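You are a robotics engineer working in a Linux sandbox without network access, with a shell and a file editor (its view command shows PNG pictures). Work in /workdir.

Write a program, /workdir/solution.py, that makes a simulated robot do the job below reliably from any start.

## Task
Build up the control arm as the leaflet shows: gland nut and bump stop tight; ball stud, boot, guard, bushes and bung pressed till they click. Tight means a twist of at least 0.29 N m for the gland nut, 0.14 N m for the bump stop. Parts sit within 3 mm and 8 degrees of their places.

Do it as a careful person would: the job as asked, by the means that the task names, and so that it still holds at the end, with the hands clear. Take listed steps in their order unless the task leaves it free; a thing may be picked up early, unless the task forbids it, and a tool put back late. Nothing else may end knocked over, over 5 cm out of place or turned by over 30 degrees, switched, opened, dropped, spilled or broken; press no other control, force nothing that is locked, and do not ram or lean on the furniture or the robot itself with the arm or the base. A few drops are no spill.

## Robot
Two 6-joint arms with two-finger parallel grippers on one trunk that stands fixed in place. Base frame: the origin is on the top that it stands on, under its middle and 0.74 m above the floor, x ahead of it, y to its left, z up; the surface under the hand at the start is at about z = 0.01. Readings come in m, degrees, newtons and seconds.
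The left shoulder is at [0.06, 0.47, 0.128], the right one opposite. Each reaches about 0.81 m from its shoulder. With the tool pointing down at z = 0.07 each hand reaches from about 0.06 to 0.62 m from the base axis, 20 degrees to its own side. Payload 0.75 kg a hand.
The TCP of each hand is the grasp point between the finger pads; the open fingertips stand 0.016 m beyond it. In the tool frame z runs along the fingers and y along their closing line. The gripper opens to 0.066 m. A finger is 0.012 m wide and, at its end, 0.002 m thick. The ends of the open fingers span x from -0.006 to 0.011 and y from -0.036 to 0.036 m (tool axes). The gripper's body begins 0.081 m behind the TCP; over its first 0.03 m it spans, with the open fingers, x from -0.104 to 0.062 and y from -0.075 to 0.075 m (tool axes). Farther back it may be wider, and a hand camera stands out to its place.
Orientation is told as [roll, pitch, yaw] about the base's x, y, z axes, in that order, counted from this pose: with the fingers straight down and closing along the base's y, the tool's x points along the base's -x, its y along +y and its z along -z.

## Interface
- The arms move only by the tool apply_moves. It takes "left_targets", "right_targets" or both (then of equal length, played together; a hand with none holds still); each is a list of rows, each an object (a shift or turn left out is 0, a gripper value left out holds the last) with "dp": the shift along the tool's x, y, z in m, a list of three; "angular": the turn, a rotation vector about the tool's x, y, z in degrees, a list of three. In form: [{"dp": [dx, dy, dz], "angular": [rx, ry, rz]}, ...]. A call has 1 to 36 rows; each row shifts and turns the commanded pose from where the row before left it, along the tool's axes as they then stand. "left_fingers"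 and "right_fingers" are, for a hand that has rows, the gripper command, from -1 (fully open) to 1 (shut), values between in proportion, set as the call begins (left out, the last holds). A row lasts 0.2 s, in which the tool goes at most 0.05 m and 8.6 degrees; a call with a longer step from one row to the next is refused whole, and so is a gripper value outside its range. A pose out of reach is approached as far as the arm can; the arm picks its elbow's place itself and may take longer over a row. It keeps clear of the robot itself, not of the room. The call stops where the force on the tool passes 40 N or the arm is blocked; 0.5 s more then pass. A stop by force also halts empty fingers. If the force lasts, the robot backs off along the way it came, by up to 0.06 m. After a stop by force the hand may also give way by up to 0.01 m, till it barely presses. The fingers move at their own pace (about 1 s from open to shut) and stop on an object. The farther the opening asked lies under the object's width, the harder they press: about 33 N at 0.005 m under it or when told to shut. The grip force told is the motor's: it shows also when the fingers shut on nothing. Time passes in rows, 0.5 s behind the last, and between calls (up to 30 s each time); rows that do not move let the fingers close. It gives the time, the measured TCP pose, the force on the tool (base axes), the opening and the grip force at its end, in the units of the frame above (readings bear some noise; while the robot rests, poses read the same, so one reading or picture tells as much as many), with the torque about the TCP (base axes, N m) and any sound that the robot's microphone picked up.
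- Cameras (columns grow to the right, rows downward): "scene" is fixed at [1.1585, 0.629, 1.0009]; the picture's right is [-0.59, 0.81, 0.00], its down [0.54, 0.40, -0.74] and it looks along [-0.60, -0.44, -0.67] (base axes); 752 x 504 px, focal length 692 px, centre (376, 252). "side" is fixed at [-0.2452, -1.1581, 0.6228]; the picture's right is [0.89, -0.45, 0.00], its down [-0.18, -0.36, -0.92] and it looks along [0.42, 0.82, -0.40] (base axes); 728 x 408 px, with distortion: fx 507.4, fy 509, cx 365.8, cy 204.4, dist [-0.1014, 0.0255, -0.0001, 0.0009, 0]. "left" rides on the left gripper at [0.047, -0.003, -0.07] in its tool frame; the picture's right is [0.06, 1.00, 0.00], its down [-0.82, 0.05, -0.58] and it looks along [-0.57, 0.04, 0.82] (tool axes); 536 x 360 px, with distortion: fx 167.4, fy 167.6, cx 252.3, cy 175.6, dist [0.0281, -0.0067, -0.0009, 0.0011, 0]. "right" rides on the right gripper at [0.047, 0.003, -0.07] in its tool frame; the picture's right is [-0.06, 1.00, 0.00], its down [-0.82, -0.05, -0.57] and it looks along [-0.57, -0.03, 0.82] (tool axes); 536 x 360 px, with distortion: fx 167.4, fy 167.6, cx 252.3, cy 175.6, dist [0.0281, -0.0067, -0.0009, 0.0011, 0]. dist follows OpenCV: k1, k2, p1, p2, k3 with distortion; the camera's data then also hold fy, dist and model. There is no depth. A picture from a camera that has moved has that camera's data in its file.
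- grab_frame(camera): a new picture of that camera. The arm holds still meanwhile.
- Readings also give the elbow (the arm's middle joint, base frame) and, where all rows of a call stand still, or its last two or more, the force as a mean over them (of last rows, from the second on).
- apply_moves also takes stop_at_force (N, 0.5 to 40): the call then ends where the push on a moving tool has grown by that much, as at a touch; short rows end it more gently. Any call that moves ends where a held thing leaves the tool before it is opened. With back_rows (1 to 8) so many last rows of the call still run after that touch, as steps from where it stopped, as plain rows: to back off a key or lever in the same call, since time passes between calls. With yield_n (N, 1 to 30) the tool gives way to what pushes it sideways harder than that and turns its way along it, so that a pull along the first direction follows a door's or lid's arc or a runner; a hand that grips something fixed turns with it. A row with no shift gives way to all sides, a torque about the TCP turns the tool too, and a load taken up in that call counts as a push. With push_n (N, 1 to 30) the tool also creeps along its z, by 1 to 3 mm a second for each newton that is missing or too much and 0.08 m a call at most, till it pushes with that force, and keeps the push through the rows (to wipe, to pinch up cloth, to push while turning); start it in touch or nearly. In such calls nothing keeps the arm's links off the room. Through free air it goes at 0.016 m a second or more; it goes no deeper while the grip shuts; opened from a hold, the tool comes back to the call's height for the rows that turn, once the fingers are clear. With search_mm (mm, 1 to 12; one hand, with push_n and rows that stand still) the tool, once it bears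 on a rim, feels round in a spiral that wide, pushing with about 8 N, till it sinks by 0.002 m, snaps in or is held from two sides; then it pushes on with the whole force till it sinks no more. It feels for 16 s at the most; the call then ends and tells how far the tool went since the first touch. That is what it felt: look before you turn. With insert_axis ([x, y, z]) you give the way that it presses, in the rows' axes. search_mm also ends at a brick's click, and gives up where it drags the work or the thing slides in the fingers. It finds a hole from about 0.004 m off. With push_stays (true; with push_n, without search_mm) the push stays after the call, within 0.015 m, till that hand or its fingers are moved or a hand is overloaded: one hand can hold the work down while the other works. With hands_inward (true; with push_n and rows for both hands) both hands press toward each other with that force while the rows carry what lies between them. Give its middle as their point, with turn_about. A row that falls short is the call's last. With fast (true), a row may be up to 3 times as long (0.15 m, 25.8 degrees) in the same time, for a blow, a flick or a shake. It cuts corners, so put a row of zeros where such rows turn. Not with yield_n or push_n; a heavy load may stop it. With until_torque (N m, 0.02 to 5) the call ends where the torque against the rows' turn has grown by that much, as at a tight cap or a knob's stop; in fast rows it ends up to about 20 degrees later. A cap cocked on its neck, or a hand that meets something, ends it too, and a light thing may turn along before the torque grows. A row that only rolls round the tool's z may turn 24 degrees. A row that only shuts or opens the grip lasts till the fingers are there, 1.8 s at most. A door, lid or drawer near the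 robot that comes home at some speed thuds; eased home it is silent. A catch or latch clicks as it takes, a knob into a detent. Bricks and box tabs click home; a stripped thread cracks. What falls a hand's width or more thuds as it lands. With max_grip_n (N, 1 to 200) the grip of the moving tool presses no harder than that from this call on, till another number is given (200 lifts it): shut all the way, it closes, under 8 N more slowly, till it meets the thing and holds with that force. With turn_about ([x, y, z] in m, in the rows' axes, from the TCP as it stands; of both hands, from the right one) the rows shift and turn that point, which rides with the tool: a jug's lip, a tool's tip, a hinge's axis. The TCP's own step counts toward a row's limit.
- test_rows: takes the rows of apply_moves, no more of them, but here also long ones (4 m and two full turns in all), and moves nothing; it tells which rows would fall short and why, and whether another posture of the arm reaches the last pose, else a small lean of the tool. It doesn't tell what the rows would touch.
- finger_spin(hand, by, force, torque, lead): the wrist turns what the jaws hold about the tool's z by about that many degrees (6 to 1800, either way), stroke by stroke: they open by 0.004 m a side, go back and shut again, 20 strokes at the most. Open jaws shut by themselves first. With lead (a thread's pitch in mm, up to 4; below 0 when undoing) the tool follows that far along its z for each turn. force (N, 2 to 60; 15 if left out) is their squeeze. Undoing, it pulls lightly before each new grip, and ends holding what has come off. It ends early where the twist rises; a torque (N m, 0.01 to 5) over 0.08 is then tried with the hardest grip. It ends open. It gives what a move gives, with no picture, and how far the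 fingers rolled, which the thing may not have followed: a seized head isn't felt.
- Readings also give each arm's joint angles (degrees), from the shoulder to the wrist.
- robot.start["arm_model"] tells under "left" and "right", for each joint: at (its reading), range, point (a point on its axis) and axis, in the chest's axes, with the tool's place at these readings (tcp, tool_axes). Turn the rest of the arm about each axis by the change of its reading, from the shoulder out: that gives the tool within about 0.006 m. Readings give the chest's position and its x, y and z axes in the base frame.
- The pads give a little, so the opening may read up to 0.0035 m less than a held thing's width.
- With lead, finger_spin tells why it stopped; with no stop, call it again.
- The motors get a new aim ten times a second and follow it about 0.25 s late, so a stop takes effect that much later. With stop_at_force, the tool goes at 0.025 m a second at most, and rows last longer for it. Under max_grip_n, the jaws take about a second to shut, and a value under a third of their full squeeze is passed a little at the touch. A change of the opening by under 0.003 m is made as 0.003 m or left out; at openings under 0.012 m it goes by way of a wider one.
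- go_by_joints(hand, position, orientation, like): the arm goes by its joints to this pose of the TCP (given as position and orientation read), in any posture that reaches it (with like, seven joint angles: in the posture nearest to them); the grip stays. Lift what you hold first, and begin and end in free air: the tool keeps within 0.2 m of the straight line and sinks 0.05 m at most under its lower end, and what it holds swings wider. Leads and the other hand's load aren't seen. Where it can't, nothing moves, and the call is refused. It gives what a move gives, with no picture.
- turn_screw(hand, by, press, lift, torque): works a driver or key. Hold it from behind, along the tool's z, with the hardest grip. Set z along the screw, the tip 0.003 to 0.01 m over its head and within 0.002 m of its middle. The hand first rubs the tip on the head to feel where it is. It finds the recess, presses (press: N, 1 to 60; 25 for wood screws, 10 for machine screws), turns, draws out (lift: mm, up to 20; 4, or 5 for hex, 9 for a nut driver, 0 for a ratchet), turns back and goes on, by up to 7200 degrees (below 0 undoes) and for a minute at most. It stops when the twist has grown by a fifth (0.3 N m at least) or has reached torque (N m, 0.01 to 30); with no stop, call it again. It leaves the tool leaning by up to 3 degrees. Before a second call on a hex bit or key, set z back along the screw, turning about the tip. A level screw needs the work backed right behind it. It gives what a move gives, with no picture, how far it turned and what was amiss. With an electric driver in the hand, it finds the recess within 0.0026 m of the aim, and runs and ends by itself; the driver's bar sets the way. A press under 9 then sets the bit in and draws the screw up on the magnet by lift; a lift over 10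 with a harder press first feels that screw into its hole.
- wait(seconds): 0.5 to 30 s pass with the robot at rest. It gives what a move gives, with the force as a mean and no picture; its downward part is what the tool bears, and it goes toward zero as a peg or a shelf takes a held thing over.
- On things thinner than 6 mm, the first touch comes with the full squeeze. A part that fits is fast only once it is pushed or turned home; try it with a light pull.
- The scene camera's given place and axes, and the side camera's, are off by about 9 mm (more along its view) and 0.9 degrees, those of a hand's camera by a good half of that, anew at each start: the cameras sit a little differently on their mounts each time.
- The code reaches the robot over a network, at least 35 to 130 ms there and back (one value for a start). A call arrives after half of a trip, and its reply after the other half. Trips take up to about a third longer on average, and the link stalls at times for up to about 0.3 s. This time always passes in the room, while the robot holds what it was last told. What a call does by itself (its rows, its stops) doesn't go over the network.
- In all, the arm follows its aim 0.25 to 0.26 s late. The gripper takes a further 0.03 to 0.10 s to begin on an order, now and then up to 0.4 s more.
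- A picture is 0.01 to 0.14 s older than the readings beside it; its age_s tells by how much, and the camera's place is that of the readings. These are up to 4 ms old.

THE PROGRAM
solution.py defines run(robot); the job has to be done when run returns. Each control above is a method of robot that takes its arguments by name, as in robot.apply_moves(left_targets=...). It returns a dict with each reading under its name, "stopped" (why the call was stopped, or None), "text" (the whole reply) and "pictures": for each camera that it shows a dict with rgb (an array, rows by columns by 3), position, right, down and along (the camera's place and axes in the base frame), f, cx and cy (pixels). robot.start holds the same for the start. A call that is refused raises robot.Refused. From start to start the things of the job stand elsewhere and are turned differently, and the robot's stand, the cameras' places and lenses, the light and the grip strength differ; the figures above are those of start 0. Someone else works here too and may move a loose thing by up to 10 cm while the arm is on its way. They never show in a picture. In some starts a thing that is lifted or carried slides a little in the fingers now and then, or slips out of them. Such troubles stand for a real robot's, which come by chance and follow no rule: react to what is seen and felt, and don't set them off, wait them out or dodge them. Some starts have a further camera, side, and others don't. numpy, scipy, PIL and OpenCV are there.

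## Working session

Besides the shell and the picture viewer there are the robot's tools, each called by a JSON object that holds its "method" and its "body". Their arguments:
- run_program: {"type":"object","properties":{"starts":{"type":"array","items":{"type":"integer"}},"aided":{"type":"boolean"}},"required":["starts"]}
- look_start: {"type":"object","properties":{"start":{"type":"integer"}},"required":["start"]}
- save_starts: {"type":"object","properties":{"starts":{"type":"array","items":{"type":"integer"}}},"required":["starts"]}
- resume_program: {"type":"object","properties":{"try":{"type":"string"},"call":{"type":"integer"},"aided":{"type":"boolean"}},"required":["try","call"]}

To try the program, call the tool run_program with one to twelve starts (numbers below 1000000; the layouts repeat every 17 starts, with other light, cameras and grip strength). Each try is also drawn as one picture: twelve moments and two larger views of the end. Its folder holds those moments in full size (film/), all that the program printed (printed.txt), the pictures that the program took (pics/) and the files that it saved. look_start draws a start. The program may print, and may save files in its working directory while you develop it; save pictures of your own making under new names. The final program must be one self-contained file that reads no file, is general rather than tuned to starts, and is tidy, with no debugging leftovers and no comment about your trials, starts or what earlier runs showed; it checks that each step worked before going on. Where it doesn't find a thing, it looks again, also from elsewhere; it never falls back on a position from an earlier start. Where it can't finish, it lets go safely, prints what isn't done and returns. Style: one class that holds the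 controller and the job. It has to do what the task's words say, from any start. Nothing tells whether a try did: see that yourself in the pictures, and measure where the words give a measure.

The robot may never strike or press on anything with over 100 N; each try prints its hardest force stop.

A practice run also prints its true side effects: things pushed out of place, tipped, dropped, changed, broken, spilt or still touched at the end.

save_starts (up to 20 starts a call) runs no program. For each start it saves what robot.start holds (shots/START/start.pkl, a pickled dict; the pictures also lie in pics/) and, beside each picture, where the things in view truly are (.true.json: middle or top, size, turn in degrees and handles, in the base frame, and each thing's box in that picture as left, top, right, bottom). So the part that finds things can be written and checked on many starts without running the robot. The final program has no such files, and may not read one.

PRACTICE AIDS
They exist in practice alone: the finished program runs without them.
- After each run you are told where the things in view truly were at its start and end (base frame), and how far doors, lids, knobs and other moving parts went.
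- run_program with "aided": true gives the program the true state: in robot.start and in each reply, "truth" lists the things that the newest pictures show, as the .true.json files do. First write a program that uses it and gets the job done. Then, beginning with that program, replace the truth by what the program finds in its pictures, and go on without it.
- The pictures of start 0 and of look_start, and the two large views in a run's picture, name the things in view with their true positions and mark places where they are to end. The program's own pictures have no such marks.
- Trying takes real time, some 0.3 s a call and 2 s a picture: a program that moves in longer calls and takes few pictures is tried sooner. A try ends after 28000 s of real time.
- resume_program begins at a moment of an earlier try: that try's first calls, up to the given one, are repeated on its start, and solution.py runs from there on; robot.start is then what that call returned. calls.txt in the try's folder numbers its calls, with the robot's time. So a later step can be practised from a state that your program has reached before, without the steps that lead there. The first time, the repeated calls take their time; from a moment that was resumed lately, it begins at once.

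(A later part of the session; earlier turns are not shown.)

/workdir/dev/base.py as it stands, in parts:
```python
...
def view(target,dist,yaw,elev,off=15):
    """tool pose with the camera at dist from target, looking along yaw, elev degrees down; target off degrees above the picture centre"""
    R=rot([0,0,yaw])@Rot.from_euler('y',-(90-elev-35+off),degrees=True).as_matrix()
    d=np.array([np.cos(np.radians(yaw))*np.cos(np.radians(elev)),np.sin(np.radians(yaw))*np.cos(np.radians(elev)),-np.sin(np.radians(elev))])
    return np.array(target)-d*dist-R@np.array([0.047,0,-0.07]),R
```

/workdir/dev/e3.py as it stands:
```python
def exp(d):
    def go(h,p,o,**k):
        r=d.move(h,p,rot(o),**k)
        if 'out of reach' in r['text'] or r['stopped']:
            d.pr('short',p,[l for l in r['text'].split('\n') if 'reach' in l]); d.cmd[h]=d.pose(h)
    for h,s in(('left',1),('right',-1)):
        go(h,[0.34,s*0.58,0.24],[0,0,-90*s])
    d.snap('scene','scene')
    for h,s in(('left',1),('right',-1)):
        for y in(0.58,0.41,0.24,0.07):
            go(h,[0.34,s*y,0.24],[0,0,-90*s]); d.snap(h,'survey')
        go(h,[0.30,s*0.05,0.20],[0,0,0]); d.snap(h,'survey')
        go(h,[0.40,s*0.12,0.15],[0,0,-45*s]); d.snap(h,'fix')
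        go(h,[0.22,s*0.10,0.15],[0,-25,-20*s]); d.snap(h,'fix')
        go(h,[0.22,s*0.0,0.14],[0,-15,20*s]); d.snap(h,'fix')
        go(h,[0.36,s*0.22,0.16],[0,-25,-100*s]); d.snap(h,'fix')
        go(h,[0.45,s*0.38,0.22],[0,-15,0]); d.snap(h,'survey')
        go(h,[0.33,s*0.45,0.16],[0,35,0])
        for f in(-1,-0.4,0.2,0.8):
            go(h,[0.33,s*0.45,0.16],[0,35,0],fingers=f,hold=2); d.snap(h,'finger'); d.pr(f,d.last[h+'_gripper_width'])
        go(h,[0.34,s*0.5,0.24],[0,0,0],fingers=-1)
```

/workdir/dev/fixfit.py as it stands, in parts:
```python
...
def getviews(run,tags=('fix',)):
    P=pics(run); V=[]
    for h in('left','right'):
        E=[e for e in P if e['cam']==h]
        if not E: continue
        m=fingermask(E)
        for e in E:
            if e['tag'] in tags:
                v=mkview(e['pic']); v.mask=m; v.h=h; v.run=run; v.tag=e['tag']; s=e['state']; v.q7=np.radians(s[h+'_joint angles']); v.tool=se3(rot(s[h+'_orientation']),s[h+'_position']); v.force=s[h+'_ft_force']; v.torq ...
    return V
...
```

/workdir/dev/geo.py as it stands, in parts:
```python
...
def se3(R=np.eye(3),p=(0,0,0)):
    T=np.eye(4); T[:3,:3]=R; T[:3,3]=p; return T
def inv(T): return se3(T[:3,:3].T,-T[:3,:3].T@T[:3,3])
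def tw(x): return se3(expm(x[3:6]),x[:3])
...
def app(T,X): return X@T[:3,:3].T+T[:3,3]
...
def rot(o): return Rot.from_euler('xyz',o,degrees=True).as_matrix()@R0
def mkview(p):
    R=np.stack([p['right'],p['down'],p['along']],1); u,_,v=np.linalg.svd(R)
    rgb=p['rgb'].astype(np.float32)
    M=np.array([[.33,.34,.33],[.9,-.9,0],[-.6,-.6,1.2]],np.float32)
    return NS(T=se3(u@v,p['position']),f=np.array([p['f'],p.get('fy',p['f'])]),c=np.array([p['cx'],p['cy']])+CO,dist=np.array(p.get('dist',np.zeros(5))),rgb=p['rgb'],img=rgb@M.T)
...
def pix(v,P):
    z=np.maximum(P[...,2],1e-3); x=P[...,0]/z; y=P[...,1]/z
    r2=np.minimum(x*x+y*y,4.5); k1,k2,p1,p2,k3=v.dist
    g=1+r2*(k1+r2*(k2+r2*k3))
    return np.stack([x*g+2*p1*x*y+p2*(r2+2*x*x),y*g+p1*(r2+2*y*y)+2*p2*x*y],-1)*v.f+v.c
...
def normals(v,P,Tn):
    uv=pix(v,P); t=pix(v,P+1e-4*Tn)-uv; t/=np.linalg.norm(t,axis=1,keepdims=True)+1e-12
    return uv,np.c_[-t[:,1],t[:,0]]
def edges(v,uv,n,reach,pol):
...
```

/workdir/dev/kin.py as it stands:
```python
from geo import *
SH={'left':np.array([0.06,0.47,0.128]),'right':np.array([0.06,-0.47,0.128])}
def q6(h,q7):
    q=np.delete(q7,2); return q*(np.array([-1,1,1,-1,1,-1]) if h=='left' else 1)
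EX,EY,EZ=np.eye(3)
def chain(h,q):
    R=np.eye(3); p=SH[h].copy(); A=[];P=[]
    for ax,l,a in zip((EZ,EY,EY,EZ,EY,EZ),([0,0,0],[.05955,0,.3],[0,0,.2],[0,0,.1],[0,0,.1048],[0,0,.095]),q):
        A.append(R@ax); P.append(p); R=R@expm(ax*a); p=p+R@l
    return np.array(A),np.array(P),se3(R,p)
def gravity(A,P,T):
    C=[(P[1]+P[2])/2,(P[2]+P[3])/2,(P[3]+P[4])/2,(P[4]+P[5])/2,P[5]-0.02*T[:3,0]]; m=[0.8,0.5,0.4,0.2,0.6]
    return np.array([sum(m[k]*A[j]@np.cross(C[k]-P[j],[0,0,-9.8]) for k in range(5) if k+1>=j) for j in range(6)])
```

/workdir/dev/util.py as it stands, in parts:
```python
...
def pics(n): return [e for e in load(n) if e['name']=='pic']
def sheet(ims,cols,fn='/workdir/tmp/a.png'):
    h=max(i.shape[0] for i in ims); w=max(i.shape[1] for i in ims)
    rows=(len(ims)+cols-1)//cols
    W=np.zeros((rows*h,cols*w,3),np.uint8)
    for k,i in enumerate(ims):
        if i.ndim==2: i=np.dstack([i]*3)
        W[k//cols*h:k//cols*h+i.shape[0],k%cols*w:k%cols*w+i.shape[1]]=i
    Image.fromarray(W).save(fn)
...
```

{"method": "run_program", "body": {"starts": [1,2,4,5,6,8,9,10,11,12,14,16], "aided": true}}

```text
start 1: the program ran to its end; ended at 71 s after 63 calls; force stops 0; side effects: none; picture: runs/005_start1/film.png
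truly, at the start (base frame, m): ball cup middle [0.483, 0.424, 0.009], turned 147.0 degrees; bearing ring middle [0.273, 0.297, 0.005], turned -122.0 degrees; bush sleeve middle [0.473, -0.327, 0.024], turned -149.0 degrees; bush sleeve middle [0.489, -0.209, 0.024], turned 117.0 degrees; ball stud middle [0.167, 0.244, 0.047], turned -28.0 degrees; gland nut middle [0.533, 0.187, 0.009], turned -165.0 degrees; joint boot middle [0.603, 0.294, 0.012], turned -129.0 degrees; stud guard middle [0.431, 0.559, 0.033], turned 97.0 degrees; small arm bush middle [0.218, -0.293, 0.022], turned -95.0 degrees; large arm bush middle [0.303, -0.386, 0.022], turned 133.0 degrees; bump stop middle [0.401, -0.377, 0.02], turned -155.0 degrees; drain bung middle [0.543, -0.179, 0.01], turned 45.0 degrees; leaflet middle [0.692, -0.015, 0.133], turned -94.0 degrees
truly, at the end (base frame, m): ball cup middle [0.483, 0.424, 0.009], turned 147.0 degrees; bearing ring middle [0.273, 0.297, 0.005], turned -122.0 degrees; bush sleeve middle [0.473, -0.327, 0.024], turned -149.0 degrees; bush sleeve middle [0.489, -0.209, 0.024], turned 117.0 degrees; ball stud middle [0.167, 0.244, 0.047], turned -28.0 degrees; gland nut middle [0.533, 0.187, 0.009], turned -165.0 degrees; joint boot middle [0.603, 0.294, 0.012], turned -129.0 degrees; stud guard middle [0.431, 0.559, 0.033], turned 97.0 degrees; small arm bush middle [0.218, -0.293, 0.022], turned -95.0 degrees; large arm bush middle [0.303, -0.386, 0.022], turned 133.0 degrees; bump stop middle [0.401, -0.377, 0.02], turned -155.0 degrees; drain bung middle [0.543, -0.179, 0.01], turned 45.0 degrees; parts bin middle [0.715, -0.53, 0.063], turned -88.0 degrees

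start 2: the program ran to its end; ended at 68 s after 63 calls; force stops 0; side effects: none; picture: runs/005_start2/film.png
truly, at the start (base frame, m): ball cup middle [0.372, 0.42, 0.009], turned 157.0 degrees; bearing ring middle [0.172, 0.128, 0.005], turned 135.0 degrees; bush sleeve middle [0.491, -0.113, 0.024], turned -93.0 degrees; bush sleeve middle [0.336, -0.355, 0.024], turned 171.0 degrees; ball stud middle [0.295, 0.323, 0.047], turned -147.0 degrees; gland nut middle [0.51, 0.198, 0.009], turned -176.0 degrees; joint boot middle [0.149, 0.347, 0.012], turned -148.0 degrees; stud guard middle [0.222, 0.411, 0.033], turned 79.0 degrees; small arm bush middle [0.507, -0.04, 0.022], turned 33.0 degrees; large arm bush middle [0.095, -0.242, 0.022], turned -102.0 degrees; bump stop middle [0.371, -0.213, 0.02], turned -133.0 degrees; drain bung middle [0.296, -0.468, 0.01], turned 171.0 degrees; leaflet middle [0.676, 0.011, 0.133], turned -89.0 degrees
truly, at the end (base frame, m): ball cup middle [0.372, 0.42, 0.009], turned 157.0 degrees; bearing ring middle [0.172, 0.128, 0.005], turned 135.0 degrees; bush sleeve middle [0.491, -0.113, 0.024], turned -93.0 degrees; bush sleeve middle [0.336, -0.355, 0.024], turned 171.0 degrees; ball stud middle [0.295, 0.323, 0.047], turned -147.0 degrees; gland nut middle [0.51, 0.198, 0.009], turned -176.0 degrees; joint boot middle [0.149, 0.347, 0.012], turned -148.0 degrees; stud guard middle [0.222, 0.411, 0.033], turned 79.0 degrees; small arm bush middle [0.507, -0.04, 0.022], turned 33.0 degrees; large arm bush middle [0.095, -0.242, 0.022], turned -102.0 degrees; bump stop middle [0.371, -0.213, 0.02], turned -133.0 degrees; drain bung middle [0.296, -0.468, 0.01], turned 171.0 degrees;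 parts bin middle [0.665, -0.48, 0.063], turned -88.0 degrees

start 4: the program ran to its end; ended at 66 s after 63 calls; force stops 0; side effects: none; picture: runs/005_start4/film.png
truly, at the start (base frame, m): ball cup middle [0.22, -0.101, 0.009], turned 178.0 degrees; bearing ring middle [0.362, 0.35, 0.005], turned 15.0 degrees; bush sleeve middle [0.381, -0.348, 0.024], turned 20.0 degrees; bush sleeve middle [0.466, -0.379, 0.024], turned -103.0 degrees; ball stud middle [0.517, 0.194, 0.047], turned -86.0 degrees; gland nut middle [0.457, 0.464, 0.009], turned -125.0 degrees; joint boot middle [0.372, 0.441, 0.012], turned -179.0 degrees; stud guard middle [0.579, 0.309, 0.033], turned 170.0 degrees; small arm bush middle [0.172, -0.263, 0.022], turned 96.0 degrees; large arm bush middle [0.525, -0.07, 0.022], turned -175.0 degrees; bump stop middle [0.406, -0.27, 0.02], turned 86.0 degrees; drain bung middle [0.37, -0.535, 0.01], turned 103.0 degrees; leaflet middle [0.69, 0.029, 0.133], turned -84.0 degrees
truly, at the end (base frame, m): ball cup middle [0.22, -0.101, 0.009], turned 178.0 degrees; bearing ring middle [0.362, 0.35, 0.005], turned 15.0 degrees; bush sleeve middle [0.381, -0.348, 0.024], turned 20.0 degrees; bush sleeve middle [0.466, -0.379, 0.024], turned -103.0 degrees; ball stud middle [0.517, 0.194, 0.047], turned -86.0 degrees; gland nut middle [0.457, 0.464, 0.009], turned -125.0 degrees; joint boot middle [0.372, 0.441, 0.012], turned -179.0 degrees; stud guard middle [0.579, 0.309, 0.033], turned 170.0 degrees; small arm bush middle [0.172, -0.263, 0.022], turned 96.0 degrees; large arm bush middle [0.525, -0.07, 0.022], turned -175.0 degrees; bump stop middle [0.406, -0.27, 0.02], turned 86.0 degrees; drain bung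 middle [0.37, -0.535, 0.01], turned 103.0 degrees; parts bin middle [0.715, -0.53, 0.063], turned -88.0 degrees

start 5: the program ran to its end; ended at 70 s after 63 calls; force stops 0; side effects: none; picture: runs/005_start5/film.png
truly, at the start (base frame, m): ball cup middle [0.094, 0.07, 0.009], turned 2.0 degrees; bearing ring middle [0.536, 0.432, 0.005], turned -60.0 degrees; bush sleeve middle [0.464, -0.189, 0.024], turned -145.0 degrees; bush sleeve middle [0.403, -0.332, 0.024], turned 101.0 degrees; ball stud middle [0.238, 0.317, 0.047], turned -36.0 degrees; gland nut middle [0.255, 0.395, 0.009], turned -20.0 degrees; joint boot middle [0.461, 0.349, 0.012], turned 39.0 degrees; stud guard middle [0.294, 0.602, 0.033], turned -129.0 degrees; small arm bush middle [0.16, -0.258, 0.022], turned -37.0 degrees; large arm bush middle [0.365, -0.224, 0.022], turned 125.0 degrees; bump stop middle [0.242, -0.365, 0.02], turned 66.0 degrees; drain bung middle [0.143, -0.134, 0.01], turned 149.0 degrees; leaflet middle [0.606, 0.04, 0.133], turned -88.0 degrees
truly, at the end (base frame, m): ball cup middle [0.094, 0.07, 0.009], turned 2.0 degrees; bearing ring middle [0.536, 0.432, 0.005], turned -60.0 degrees; bush sleeve middle [0.464, -0.189, 0.024], turned -145.0 degrees; bush sleeve middle [0.403, -0.332, 0.024], turned 101.0 degrees; ball stud middle [0.238, 0.317, 0.047], turned -36.0 degrees; gland nut middle [0.255, 0.395, 0.009], turned -20.0 degrees; joint boot middle [0.461, 0.349, 0.012], turned 39.0 degrees; stud guard middle [0.294, 0.602, 0.033], turned -129.0 degrees; small arm bush middle [0.16, -0.258, 0.022], turned -37.0 degrees; large arm bush middle [0.365, -0.224, 0.022], turned 125.0 degrees; bump stop middle [0.242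, -0.365, 0.02], turned 66.0 degrees; drain bung middle [0.143, -0.134, 0.01], turned 149.0 degrees; parts bin middle [0.665, -0.48, 0.063], turned -88.0 degrees

start 6: the program ran to its end; ended at 71 s after 63 calls; force stops 0; side effects: none; picture: runs/005_start6/film.png
truly, at the start (base frame, m): ball cup middle [0.284, 0.389, 0.009], turned -54.0 degrees; bearing ring middle [0.106, 0.239, 0.005], turned 148.0 degrees; bush sleeve middle [0.12, -0.335, 0.024], turned -77.0 degrees; bush sleeve middle [0.424, -0.419, 0.024], turned -36.0 degrees; ball stud middle [0.424, -0.033, 0.047], turned -84.0 degrees; gland nut middle [0.364, 0.307, 0.009], turned -66.0 degrees; joint boot middle [0.089, 0.034, 0.012], turned -149.0 degrees; stud guard middle [0.443, 0.125, 0.033], turned -141.0 degrees; small arm bush middle [0.436, -0.312, 0.022], turned 92.0 degrees; large arm bush middle [0.442, -0.14, 0.022], turned -140.0 degrees; bump stop middle [0.352, -0.419, 0.02], turned 140.0 degrees; drain bung middle [0.205, -0.416, 0.01], turned 139.0 degrees; leaflet middle [0.623, -0.041, 0.133], turned -92.0 degrees
truly, at the end (base frame, m): ball cup middle [0.284, 0.389, 0.009], turned -54.0 degrees; bearing ring middle [0.106, 0.239, 0.005], turned 148.0 degrees; bush sleeve middle [0.12, -0.335, 0.024], turned -77.0 degrees; bush sleeve middle [0.424, -0.419, 0.024], turned -36.0 degrees; ball stud middle [0.424, -0.033, 0.047], turned -84.0 degrees; gland nut middle [0.364, 0.307, 0.009], turned -66.0 degrees; joint boot middle [0.089, 0.034, 0.012], turned -149.0 degrees; stud guard middle [0.443, 0.125, 0.033], turned -141.0 degrees; small arm bush middle [0.436, -0.312, 0.022], turned 92.0 degrees; large arm bush middle [0.442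, -0.14, 0.022], turned -140.0 degrees; bump stop middle [0.352, -0.419, 0.02], turned 140.0 degrees; drain bung middle [0.205, -0.416, 0.01], turned 139.0 degrees; parts bin middle [0.615, -0.63, 0.063], turned -88.0 degrees

start 8: the program ran to its end; ended at 67 s after 63 calls; force stops 0; side effects: none; picture: runs/005_start8/film.png
truly, at the start (base frame, m): ball cup middle [0.319, 0.26, 0.009], turned 32.0 degrees; bearing ring middle [0.405, 0.265, 0.005], turned 97.0 degrees; bush sleeve middle [0.213, -0.302, 0.024], turned -48.0 degrees; bush sleeve middle [0.474, -0.403, 0.024], turned -101.0 degrees; ball stud middle [0.365, 0.342, 0.047], turned -95.0 degrees; gland nut middle [0.178, 0.246, 0.009], turned 92.0 degrees; joint boot middle [0.632, 0.386, 0.012], turned 59.0 degrees; stud guard middle [0.488, 0.345, 0.033], turned -13.0 degrees; small arm bush middle [0.615, -0.498, 0.022], turned -57.0 degrees; large arm bush middle [0.333, -0.465, 0.022], turned 126.0 degrees; bump stop middle [0.293, -0.541, 0.02], turned 78.0 degrees; drain bung middle [0.239, -0.369, 0.01], turned -178.0 degrees; leaflet middle [0.685, -0.165, 0.133], turned -96.0 degrees
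truly, at the end (base frame, m): ball cup middle [0.319, 0.26, 0.009], turned 32.0 degrees; bearing ring middle [0.405, 0.265, 0.005], turned 97.0 degrees; bush sleeve middle [0.213, -0.302, 0.024], turned -48.0 degrees; bush sleeve middle [0.474, -0.403, 0.024], turned -101.0 degrees; ball stud middle [0.365, 0.342, 0.047], turned -95.0 degrees; gland nut middle [0.178, 0.246, 0.009], turned 92.0 degrees; joint boot middle [0.632, 0.386, 0.012], turned 59.0 degrees; stud guard middle [0.488, 0.345, 0.033], turned -13.0 degrees; small arm bush middle [0.615, -0.498, 0.022], turned -57.0 degrees; large arm bush middle [0.333, -0.465, 0.022], turned 126.0 degrees; bump stop middle [0.293, -0.541, 0.02], turned 78.0 degrees; drain bung middle [0.239, -0.369, 0.01], turned -178.0 degrees; parts bin middle [0.715, -0.63, 0.063], turned -88.0 degrees

start 9: the program ran to its end; ended at 71 s after 63 calls; force stops 0; side effects: none; picture: runs/005_start9/film.png
truly, at the start (base frame, m): ball cup middle [0.539, 0.141, 0.009], turned 38.0 degrees; bearing ring middle [0.613, 0.476, 0.005], turned -13.0 degrees; bush sleeve middle [0.376, -0.325, 0.024], turned -156.0 degrees; bush sleeve middle [0.543, -0.02, 0.024], turned 80.0 degrees; ball stud middle [0.314, 0.367, 0.047], turned 6.0 degrees; gland nut middle [0.474, 0.44, 0.009], turned -72.0 degrees; joint boot middle [0.394, 0.315, 0.012], turned 151.0 degrees; stud guard middle [0.204, 0.22, 0.033], turned -120.0 degrees; small arm bush middle [0.155, -0.098, 0.022], turned 105.0 degrees; large arm bush middle [0.384, -0.182, 0.022], turned -63.0 degrees; bump stop middle [0.499, -0.334, 0.02], turned 99.0 degrees; drain bung middle [0.176, -0.358, 0.01], turned 175.0 degrees; leaflet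 middle [0.697, 0.101, 0.133], turned -86.0 degrees
truly, at the end (base frame, m): ball cup middle [0.539, 0.141, 0.009], turned 38.0 degrees; bearing ring middle [0.613, 0.476, 0.005], turned -13.0 degrees; bush sleeve middle [0.376, -0.325, 0.024], turned -156.0 degrees; bush sleeve middle [0.543, -0.02, 0.024], turned 80.0 degrees; ball stud middle [0.314, 0.367, 0.047], turned 6.0 degrees; gland nut middle [0.474, 0.44, 0.009], turned -72.0 degrees; joint boot middle [0.394, 0.315, 0.012], turned 151.0 degrees; stud guard middle [0.204, 0.22, 0.033], turned -120.0 degrees; small arm bush middle [0.155, -0.098, 0.022], turned 105.0 degrees; large arm bush middle [0.384, -0.182, 0.022], turned -63.0 degrees; bump stop middle [0.499, -0.334, 0.02], turned 99.0 degrees; drain bung middle [0.176, -0.358, 0.01], turned 175.0 degrees; parts bin middle [0.715, -0.43, 0.063], turned -88.0 degrees

start 10: the program ran to its end; ended at 66 s after 63 calls; force stops 0; side effects: none; picture: runs/005_start10/film.png
truly, at the start (base frame, m): ball cup middle [0.542, 0.347, 0.009], turned -115.0 degrees; bearing ring middle [0.202, 0.286, 0.005], turned -27.0 degrees; bush sleeve middle [0.17, -0.265, 0.024], turned -87.0 degrees; bush sleeve middle [0.395, -0.374, 0.024], turned 140.0 degrees; ball stud middle [0.116, 0.257, 0.047], turned 169.0 degrees; gland nut middle [0.425, 0.029, 0.009], turned 66.0 degrees; joint boot middle [0.397, 0.196, 0.012], turned -87.0 degrees; stud guard middle [0.433, 0.275, 0.033], turned 174.0 degrees; small arm bush middle [0.202, -0.373, 0.022], turned -90.0 degrees; large arm bush middle [0.126, -0.107, 0.022], turned -159.0 degrees; bump stop middle [0.39, -0.303, 0.02], turned -108.0 degrees; drain bung middle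 [0.443, -0.16, 0.01], turned -138.0 degrees; leaflet middle [0.594, -0.062, 0.133], turned -95.0 degrees
truly, at the end (base frame, m): ball cup middle [0.542, 0.347, 0.009], turned -115.0 degrees; bearing ring middle [0.202, 0.286, 0.005], turned -27.0 degrees; bush sleeve middle [0.17, -0.265, 0.024], turned -87.0 degrees; bush sleeve middle [0.395, -0.374, 0.024], turned 140.0 degrees; ball stud middle [0.116, 0.257, 0.047], turned 169.0 degrees; gland nut middle [0.425, 0.029, 0.009], turned 66.0 degrees; joint boot middle [0.397, 0.196, 0.012], turned -87.0 degrees; stud guard middle [0.433, 0.275, 0.033], turned 174.0 degrees; small arm bush middle [0.202, -0.373, 0.022], turned -90.0 degrees; large arm bush middle [0.126, -0.107, 0.022], turned -159.0 degrees; bump stop middle [0.39, -0.303, 0.02], turned -108.0 degrees; drain bung middle [0.443, -0.16, 0.01], turned -138.0 degrees; parts bin middle [0.615, -0.58, 0.063], turned -88.0 degrees

start 11: the program ran to its end; ended at 68 s after 63 calls; force stops 0; side effects: none; picture: runs/005_start11/film.png
truly, at the start (base frame, m): ball cup middle [0.403, 0.318, 0.009], turned -85.0 degrees; bearing ring middle [0.486, 0.348, 0.005], turned 66.0 degrees; bush sleeve middle [0.464, -0.427, 0.024], turned -29.0 degrees; bush sleeve middle [0.072, -0.09, 0.024], turned -24.0 degrees; ball stud middle [0.119, -0.074, 0.047], turned -98.0 degrees; gland nut middle [0.06, 0.091, 0.009], turned 18.0 degrees; joint boot middle [0.377, 0.148, 0.012], turned -90.0 degrees; stud guard middle [0.233, 0.318, 0.033], turned 63.0 degrees; small arm bush middle [0.187, -0.401, 0.022], turned -6.0 degrees; large arm bush middle [0.531, -0.271, 0.022], turned 4.0 degrees; bump stop middle [0.309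, -0.527, 0.02], turned 112.0 degrees; drain bung middle [0.095, -0.214, 0.01], turned -76.0 degrees; leaflet middle [0.528, 0.022, 0.133], turned -90.0 degrees; parts bin middle [0.615, -0.63, 0.063], turned -88.0 degrees
truly, at the end (base frame, m): ball cup middle [0.403, 0.318, 0.009], turned -85.0 degrees; bearing ring middle [0.486, 0.348, 0.005], turned 66.0 degrees; bush sleeve middle [0.464, -0.427, 0.024], turned -29.0 degrees; bush sleeve middle [0.072, -0.09, 0.024], turned -24.0 degrees; ball stud middle [0.119, -0.074, 0.047], turned -98.0 degrees; gland nut middle [0.06, 0.091, 0.009], turned 18.0 degrees; joint boot middle [0.377, 0.148, 0.012], turned -90.0 degrees; stud guard middle [0.233, 0.318, 0.033], turned 63.0 degrees; small arm bush middle [0.187, -0.401, 0.022], turned -6.0 degrees; large arm bush middle [0.531, -0.271, 0.022], turned 4.0 degrees; bump stop middle [0.309, -0.527, 0.02], turned 112.0 degrees; drain bung middle [0.095, -0.214, 0.01], turned -76.0 degrees; parts bin middle [0.615, -0.63, 0.063], turned -88.0 degrees

start 12: the program ran to its end; ended at 68 s after 63 calls; force stops 0; side effects: none; picture: runs/005_start12/film.png
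truly, at the start (base frame, m): ball cup middle [0.201, -0.103, 0.009], turned 5.0 degrees; bearing ring middle [0.527, 0.291, 0.005], turned 8.0 degrees; bush sleeve middle [0.397, -0.4, 0.024], turned -148.0 degrees; bush sleeve middle [0.203, -0.3, 0.024], turned 106.0 degrees; ball stud middle [0.496, 0.154, 0.047], turned 96.0 degrees; gland nut middle [0.294, 0.199, 0.009], turned 90.0 degrees; joint boot middle [0.656, 0.252, 0.012], turned -68.0 degrees; stud guard middle [0.593, 0.362, 0.033], turned -132.0 degrees; small arm bush middle [0.61, -0.459, 0.022], turned -91.0 degrees; large arm bush middle [0.487, -0.446, 0.022], turned 86.0 degrees; bump stop middle [0.251, -0.367, 0.02], turned 138.0 degrees; drain bung middle [0.155, -0.344, 0.01], turned 6.0 degrees; leaflet middle [0.606, -0.102, 0.133], turned -93.0 degrees
truly, at the end (base frame, m): ball cup middle [0.201, -0.103, 0.009], turned 5.0 degrees; bearing ring middle [0.527, 0.291, 0.005], turned 8.0 degrees; bush sleeve middle [0.397, -0.4, 0.024], turned -148.0 degrees; bush sleeve middle [0.203, -0.3, 0.024], turned 106.0 degrees; ball stud middle [0.496, 0.154, 0.047], turned 96.0 degrees; gland nut middle [0.294, 0.199, 0.009], turned 90.0 degrees; joint boot middle [0.656, 0.252, 0.012], turned -68.0 degrees; stud guard middle [0.593, 0.362, 0.033], turned -132.0 degrees; small arm bush middle [0.61, -0.459, 0.022], turned -91.0 degrees; large arm bush middle [0.487, -0.446, 0.022], turned 86.0 degrees; bump stop middle [0.251, -0.367, 0.02], turned 138.0 degrees; drain bung middle [0.155, -0.344, 0.01], turned 6.0 degrees; parts bin middle [0.715, -0.63, 0.063], turned -88.0 degrees

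start 14: the program ran to its end; ended at 71 s after 63 calls; force stops 0; side effects: none; picture: runs/005_start14/film.png
truly, at the start (base frame, m): ball cup middle [0.497, 0.215, 0.009], turned -33.0 degrees; bearing ring middle [0.295, 0.2, 0.005], turned -16.0 degrees; bush sleeve middle [0.128, -0.311, 0.024], turned 31.0 degrees; bush sleeve middle [0.507, -0.507, 0.024], turned -168.0 degrees; ball stud middle [0.319, 0.412, 0.047], turned 48.0 degrees; gland nut middle [0.087, 0.213, 0.009], turned 10.0 degrees; joint boot middle [0.414, 0.388, 0.012], turned 12.0 degrees; stud guard middle [0.211, 0.215, 0.033], turned -133.0 degrees; small arm bush middle [0.476, -0.132, 0.022], turned -2.0 degrees; large arm bush middle [0.116, -0.071, 0.022], turned -113.0 degrees; bump stop middle [0.591, -0.367, 0.02], turned -155.0 degrees; drain bung middle [0.323, -0.381, 0.01], turned -22.0 degrees; leaflet middle [0.637, 0.02, 0.133], turned -90.0 degrees
truly, at the end (base frame, m): ball cup middle [0.497, 0.215, 0.009], turned -33.0 degrees; bearing ring middle [0.295, 0.2, 0.005], turned -16.0 degrees; bush sleeve middle [0.128, -0.311, 0.024], turned 31.0 degrees; bush sleeve middle [0.507, -0.507, 0.024], turned -168.0 degrees; ball stud middle [0.319, 0.412, 0.047], turned 48.0 degrees; gland nut middle [0.087, 0.213, 0.009], turned 10.0 degrees; joint boot middle [0.414, 0.388, 0.012], turned 12.0 degrees; stud guard middle [0.211, 0.215, 0.033], turned -133.0 degrees; small arm bush middle [0.476, -0.132, 0.022], turned -2.0 degrees; large arm bush middle [0.116, -0.071, 0.022], turned -113.0 degrees; bump stop middle [0.591, -0.367, 0.02], turned -155.0 degrees; drain bung middle [0.323, -0.381, 0.01], turned -22.0 degrees; parts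 bin middle [0.665, -0.58, 0.063], turned -88.0 degrees

start 16: the program ran to its end; ended at 74 s after 63 calls; force stops 0; side effects: none; picture: runs/005_start16/film.png
truly, at the start (base frame, m): ball cup middle [0.599, 0.258, 0.009], turned 175.0 degrees; bearing ring middle [0.195, 0.1, 0.005], turned 5.0 degrees; bush sleeve middle [0.304, -0.627, 0.024], turned -94.0 degrees; bush sleeve middle [0.174, -0.177, 0.024], turned 22.0 degrees; ball stud middle [0.462, 0.241, 0.047], turned 110.0 degrees; gland nut middle [0.437, 0.422, 0.009], turned -78.0 degrees; joint boot middle [0.313, 0.27, 0.012], turned 138.0 degrees; stud guard middle [0.222, 0.352, 0.033], turned 123.0 degrees; small arm bush middle [0.392, -0.41, 0.022], turned 149.0 degrees; large arm bush middle [0.539, -0.168, 0.022], turned -5.0 degrees; bump stop middle [0.341, -0.515, 0.02], turned -87.0 degrees; drain bung middle [0.176, -0.379, 0.01], turned -78.0 degrees; leaflet middle [0.701, -0.038, 0.133], turned -93.0 degrees
truly, at the end (base frame, m): ball cup middle [0.599, 0.258, 0.009], turned 175.0 degrees; bearing ring middle [0.195, 0.1, 0.005], turned 5.0 degrees; bush sleeve middle [0.304, -0.627, 0.024], turned -94.0 degrees; bush sleeve middle [0.174, -0.177, 0.024], turned 22.0 degrees; ball stud middle [0.462, 0.241, 0.047], turned 110.0 degrees; gland nut middle [0.437, 0.422, 0.009], turned -78.0 degrees; joint boot middle [0.313, 0.27, 0.012], turned 138.0 degrees; stud guard middle [0.222, 0.352, 0.033], turned 123.0 degrees; small arm bush middle [0.392, -0.41, 0.022], turned 149.0 degrees; large arm bush middle [0.539, -0.168, 0.022], turned -5.0 degrees; bump stop middle [0.341, -0.515, 0.02], turned -87.0 degrees; drain bung middle [0.176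, -0.379, 0.01], turned -78.0 degrees; parts bin middle [0.715, -0.63, 0.063], turned -88.0 degrees
```

```bash
cd /workdir; grep -h -v "^-\?[01]" runs/005*/out.txt | cut -c1-200; head -4 runs/005_start1/out.txt; cd dev; python3 -c "
from util import *
P=[e for e in pics((5,8)) if e['cam']=='right']
sheet([P[i]['pic']['rgb'] for i in (0,1,2,3,4,9,10,12,13)],3)"
```

```text
-1 0.066
-0.4 0.046
0.2 0.026
0.8 0.006
```

View /workdir/tmp/a.png

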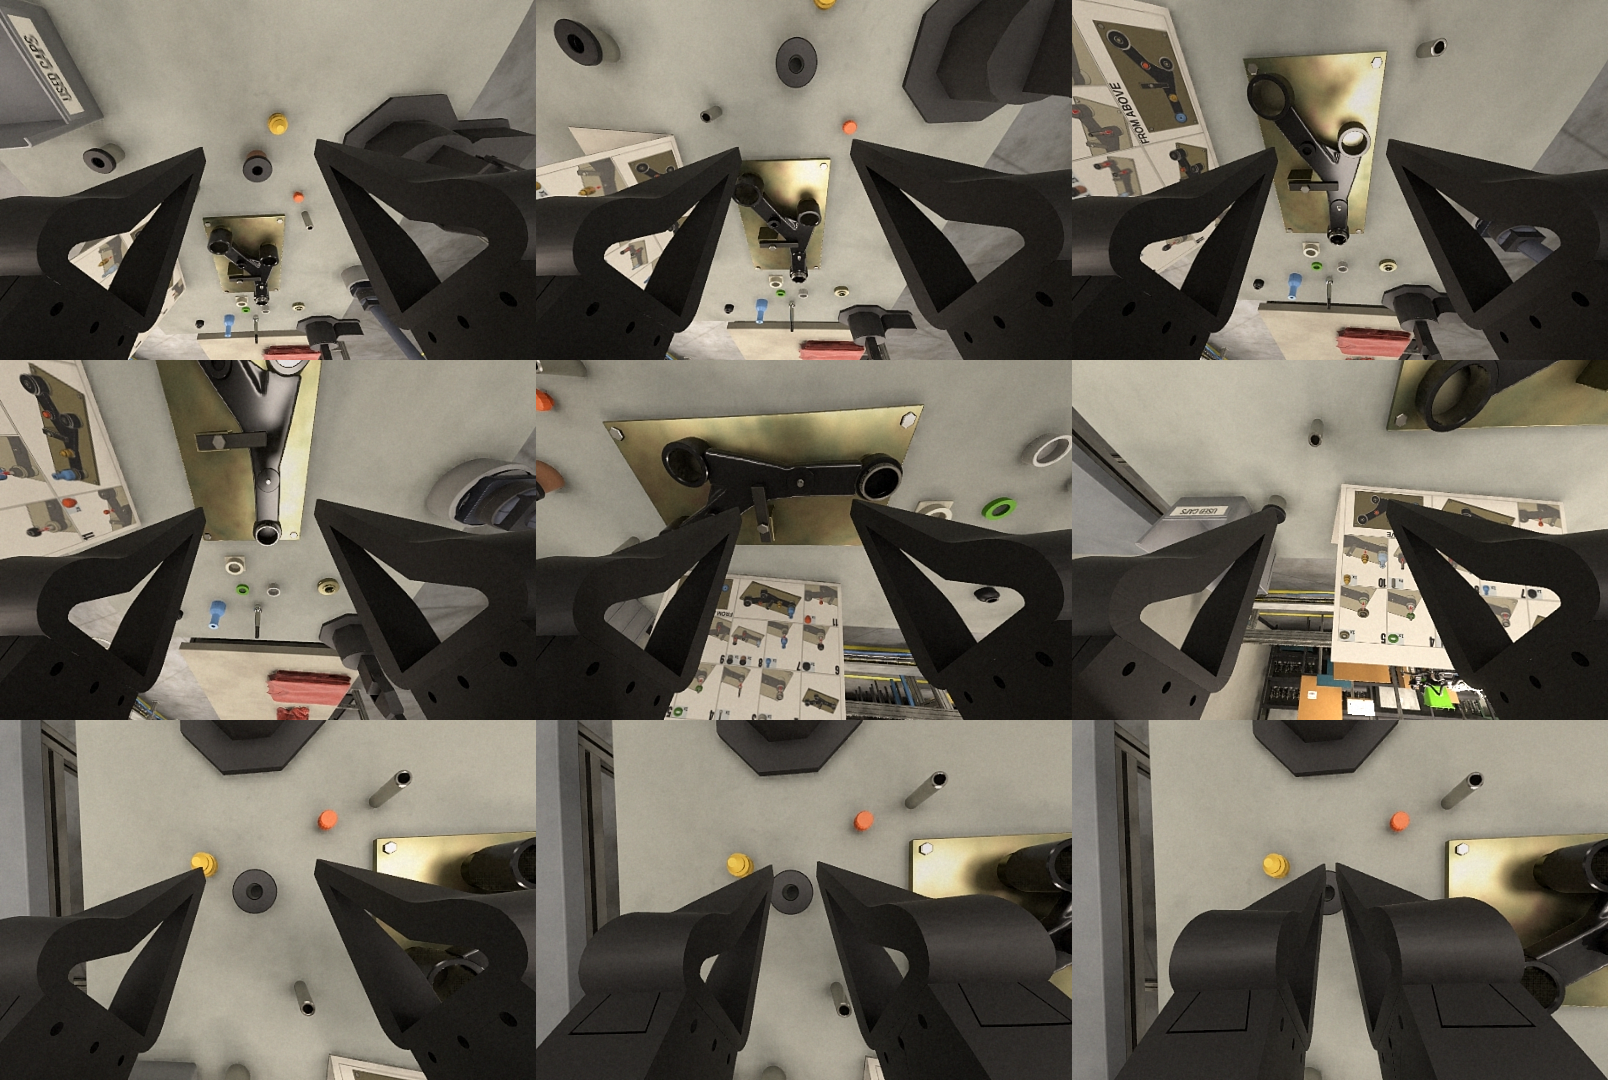

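```bash
cd /workdir
cd dev; python3 -c "
from util import *
ims=[]
for s,h in((8,'right'),(1,'left')):
  P=[e for e in pics((5,s)) if e['cam']==h and e['tag']=='finger']
  for i in (0,2):
    im=(255*(cv2.resize(P[i]['pic']['rgb'][120:240,150:350],None,fx=4,fy=4,interpolation=cv2.INTER_CUBIC)/255.)**0.55).astype(np.uint8); ims.append(im)
sheet(ims,2)"
```

```text
(no output)
```

View /workdir/tmp/a.png

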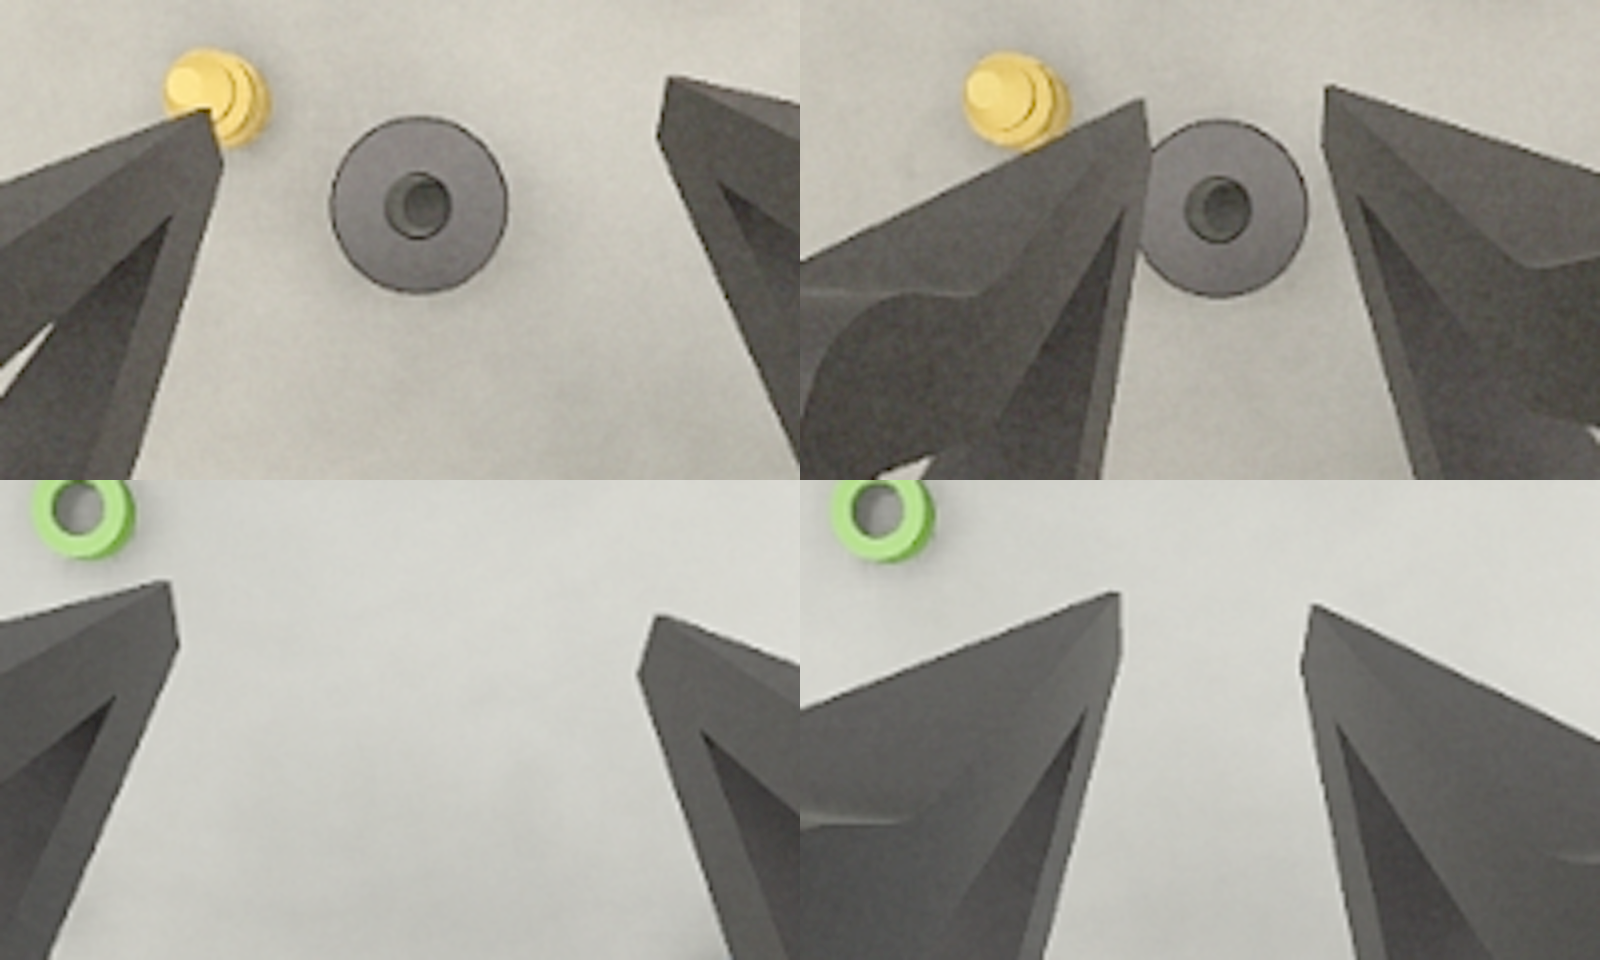

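```bash
cd /workdir/dev; cat > finger.py <<'EOF'
from geo import *
from util import *
from scipy.optimize import least_squares
S=[1,2,4,5,6,8,9,10,11,12,14,16]
cams=[]
for s in S:
    P=pics((5,s))
    for h in('left','right'):
        V=[]
        for e in P:
            if e['cam']==h and e['tag']=='finger':
                v=mkview(e['pic']); st=e['state']; v.w=st[h+'_gripper_width']; v.M=inv(se3(rot(st[h+'_orientation']),st[h+'_position']))@v.T; V.append(v)
        cams.append(NS(V=V,h=h,s=s,M=V[-1].M,m=np.zeros(6)))
for h in('left','right'):
    A=np.array([c.M[:3] for c in cams if c.h==h]); print(h,A.mean(0),A.std(0).max())
print({(tuple(c.V[0].f),tuple(c.V[0].c),tuple(c.V[0].dist)) for c in cams}.__len__())
G=np.array([6,16,-6,16,-18,0,-45, 2, 16,30,-25])/1000.
def pts(G,w):
    A=[G[0],0,G[1]];B=[G[2],0,G[3]];C=G[4:7];D=[G[0],G[7],G[1]];E=G[8:11]
    X=[];T=[]
    for a,b,n,lo,hi in((A,B,6,.15,.85),(B,C,24,.04,.9),(E,D,20,.3,.97)):
        a=np.array(a);b=np.array(b)
        for sg in(-1,1):
            X.append((a+np.outer(np.linspace(lo,hi,n),b-a)+[0,w/2,0])*[1,sg,1]); T.append(np.tile((b-a)*[1,sg,1]*sg/np.linalg.norm(b-a),(n,1)))
    return np.vstack(X),np.vstack(T)
def proj(c,v,G,m): return pix(v,app(inv(c.M@tw(m)),pts(G,v.w)[0]))
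for reach in(25,25,20,15,12,8,6,4,3,2,2,2):
    nk=len(G); N=nk+7*len(cams); rows=[]
    for i,c in enumerate(cams):
        for v in c.V[:3]:
            X,T=pts(G,v.w); Ci=inv(c.M@tw(c.m)); uv,n=normals(v,app(Ci,X),T@Ci[:3,:3].T)
            off,w,pol=edges(v,uv,n,reach,np.ones(len(X)))
            J=np.stack([((proj(c,v,G+e[:nk],c.m+e[nk:])-uv)*n).sum(1)/1e-6 for e in np.eye(nk+6)*1e-6]+[pol],1)
            rows.append((np.r_[np.arange(nk),nk+7*i+np.arange(7)],J,off,w,c))
    x=np.zeros(N); pr=np.r_[np.full(nk,1e5),np.tile([1/.003**2]*2+[1/.006**2]+[1/.006**2]*3+[25],len(cams))]
    for it in range(5):
        H=np.diag(pr); g=-pr*np.r_[np.zeros(nk),np.ravel([np.r_[c.m,0] for c in cams])]
        for ii,J,off,w,c in rows:
            r=off-J@x[ii]; ww=w/(1+(r/(reach/4))**2); H[np.ix_(ii,ii)]+=J.T@(J*ww[:,None]); g[ii]+=J.T@(ww*off); c.r=np.median(abs(r))
        x=np.linalg.solve(H,g)
    G=G+x[:nk]
    for i,c in enumerate(cams): c.m=c.m+x[nk+7*i:][:6]; c.b=x[nk+7*i+6]
print((G*1000).round(2))
for c in cams: print(c.s,c.h[0],(c.m[:3]*1000).round(1),np.degrees(c.m[3:]).round(2),round(c.b,2),round(c.r,2))
print(np.mean([c.m for c in cams],0),np.std([c.m for c in cams],0))
pickle.dump((cams,G),open('/workdir/tmp/fing.pkl','wb'))
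EOF
python3 finger.py
```

```text
left [[ 0.0594 -0.8169 -0.5738  0.0467]
 [ 0.9982  0.0486  0.0342 -0.0025]
 [-0.0001 -0.5748  0.8183 -0.0693]] 0.0010079773114664494
right [[-0.0601 -0.8168 -0.5738  0.0474]
 [ 0.9982 -0.0492 -0.0345  0.0025]
 [-0.     -0.5748  0.8183 -0.0702]] 0.0009250690903387388
1
[  8.25  15.75  -1.57  15.89 -23.49   6.1  -43.97   1.94  17.52  22.16 -30.36]
1 l [-2.1 -3.   0.4] [ 0.44  0.26 -0.62] 0.08 0.1
1 r [ 2.9  2.5 -3.9] [ 0.36 -0.69  0.04] -0.01 0.13
2 l [-0.5 -2.  -6.5] [0.17 0.59 0.04] 0.07 0.1
2 r [ 4.7 -3.9  4.9] [ 0.02 -0.26 -0.54] 0.04 0.14
4 l [ 7.2  3.8 -3.2] [-0.26  0.2  -0.03] 0.08 0.07
4 r [-4.2  0.1 -7.1] [ 0.02 -0.02  0.15] -0.13 0.07
5 l [-1.4  2.6  5.2] [-0.17  0.3  -0.13] -0.07 0.08
5 r [-4.1 -4.5  3.6] [ 0.15 -0.13 -0.08] -0.09 0.1
6 l [0.9 1.6 1.6] [ 0.    0.31 -0.14] 0.01 0.09
6 r [ 2.9 -5.4 -4.1] [-0.12 -0.6  -0.15] -0.0 0.11
8 l [ 3.8 -1.2  5.7] [-0.02  0.53 -0.84] 0.0 0.08
8 r [-1.9  0.8 -4.6] [-0.18 -0.57  0.4 ] 0.11 0.08
9 l [-2.6 -2.6  1.9] [ 0.11  0.2  -0.63] -0.06 0.08
9 r [6.5 3.3 7.3] [ 0.23 -0.12 -0.23] -0.1 0.1
10 l [  0.9   3.3 -10.2] [-0.32  0.14  0.06] 0.06 0.1
10 r [ 1.6 -3.9  0.9] [-0.02 -0.38 -0.56] 0.01 0.08
11 l [  4.1   0.6 -11.5] [-0.17  0.17 -0.08] -0.21 0.15
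11 r [-0.3  5.8  6. ] [ 0.13 -0.4  -0.03] -0.05 0.11
12 l [-4.8 -3.6  1. ] [ 0.21  0.18 -0.07] -0.04 0.09
12 r [ 8.5 -6.5  8.4] [0.18 0.63 0.46] -0.0 0.11
14 l [-1.5 -1.5 10.8] [-0.09  0.15  0.07] -0.19 0.1
14 r [ 0.5  4.  -5.9] [-0.32 -0.06 -0.11] -0.06 0.07
16 l [ 0.1  6.6 -0.6] [-0.04  0.34 -0.08] -0.0 0.09
16 r [-3.   2.8 -1.6] [-0.58  0.3  -0.17] 0.07 0.08
[ 0.0008 -0.     -0.0001 -0.0002  0.0008 -0.0024] [0.0036 0.0036 0.0058 0.004  0.0064 0.0053]
```

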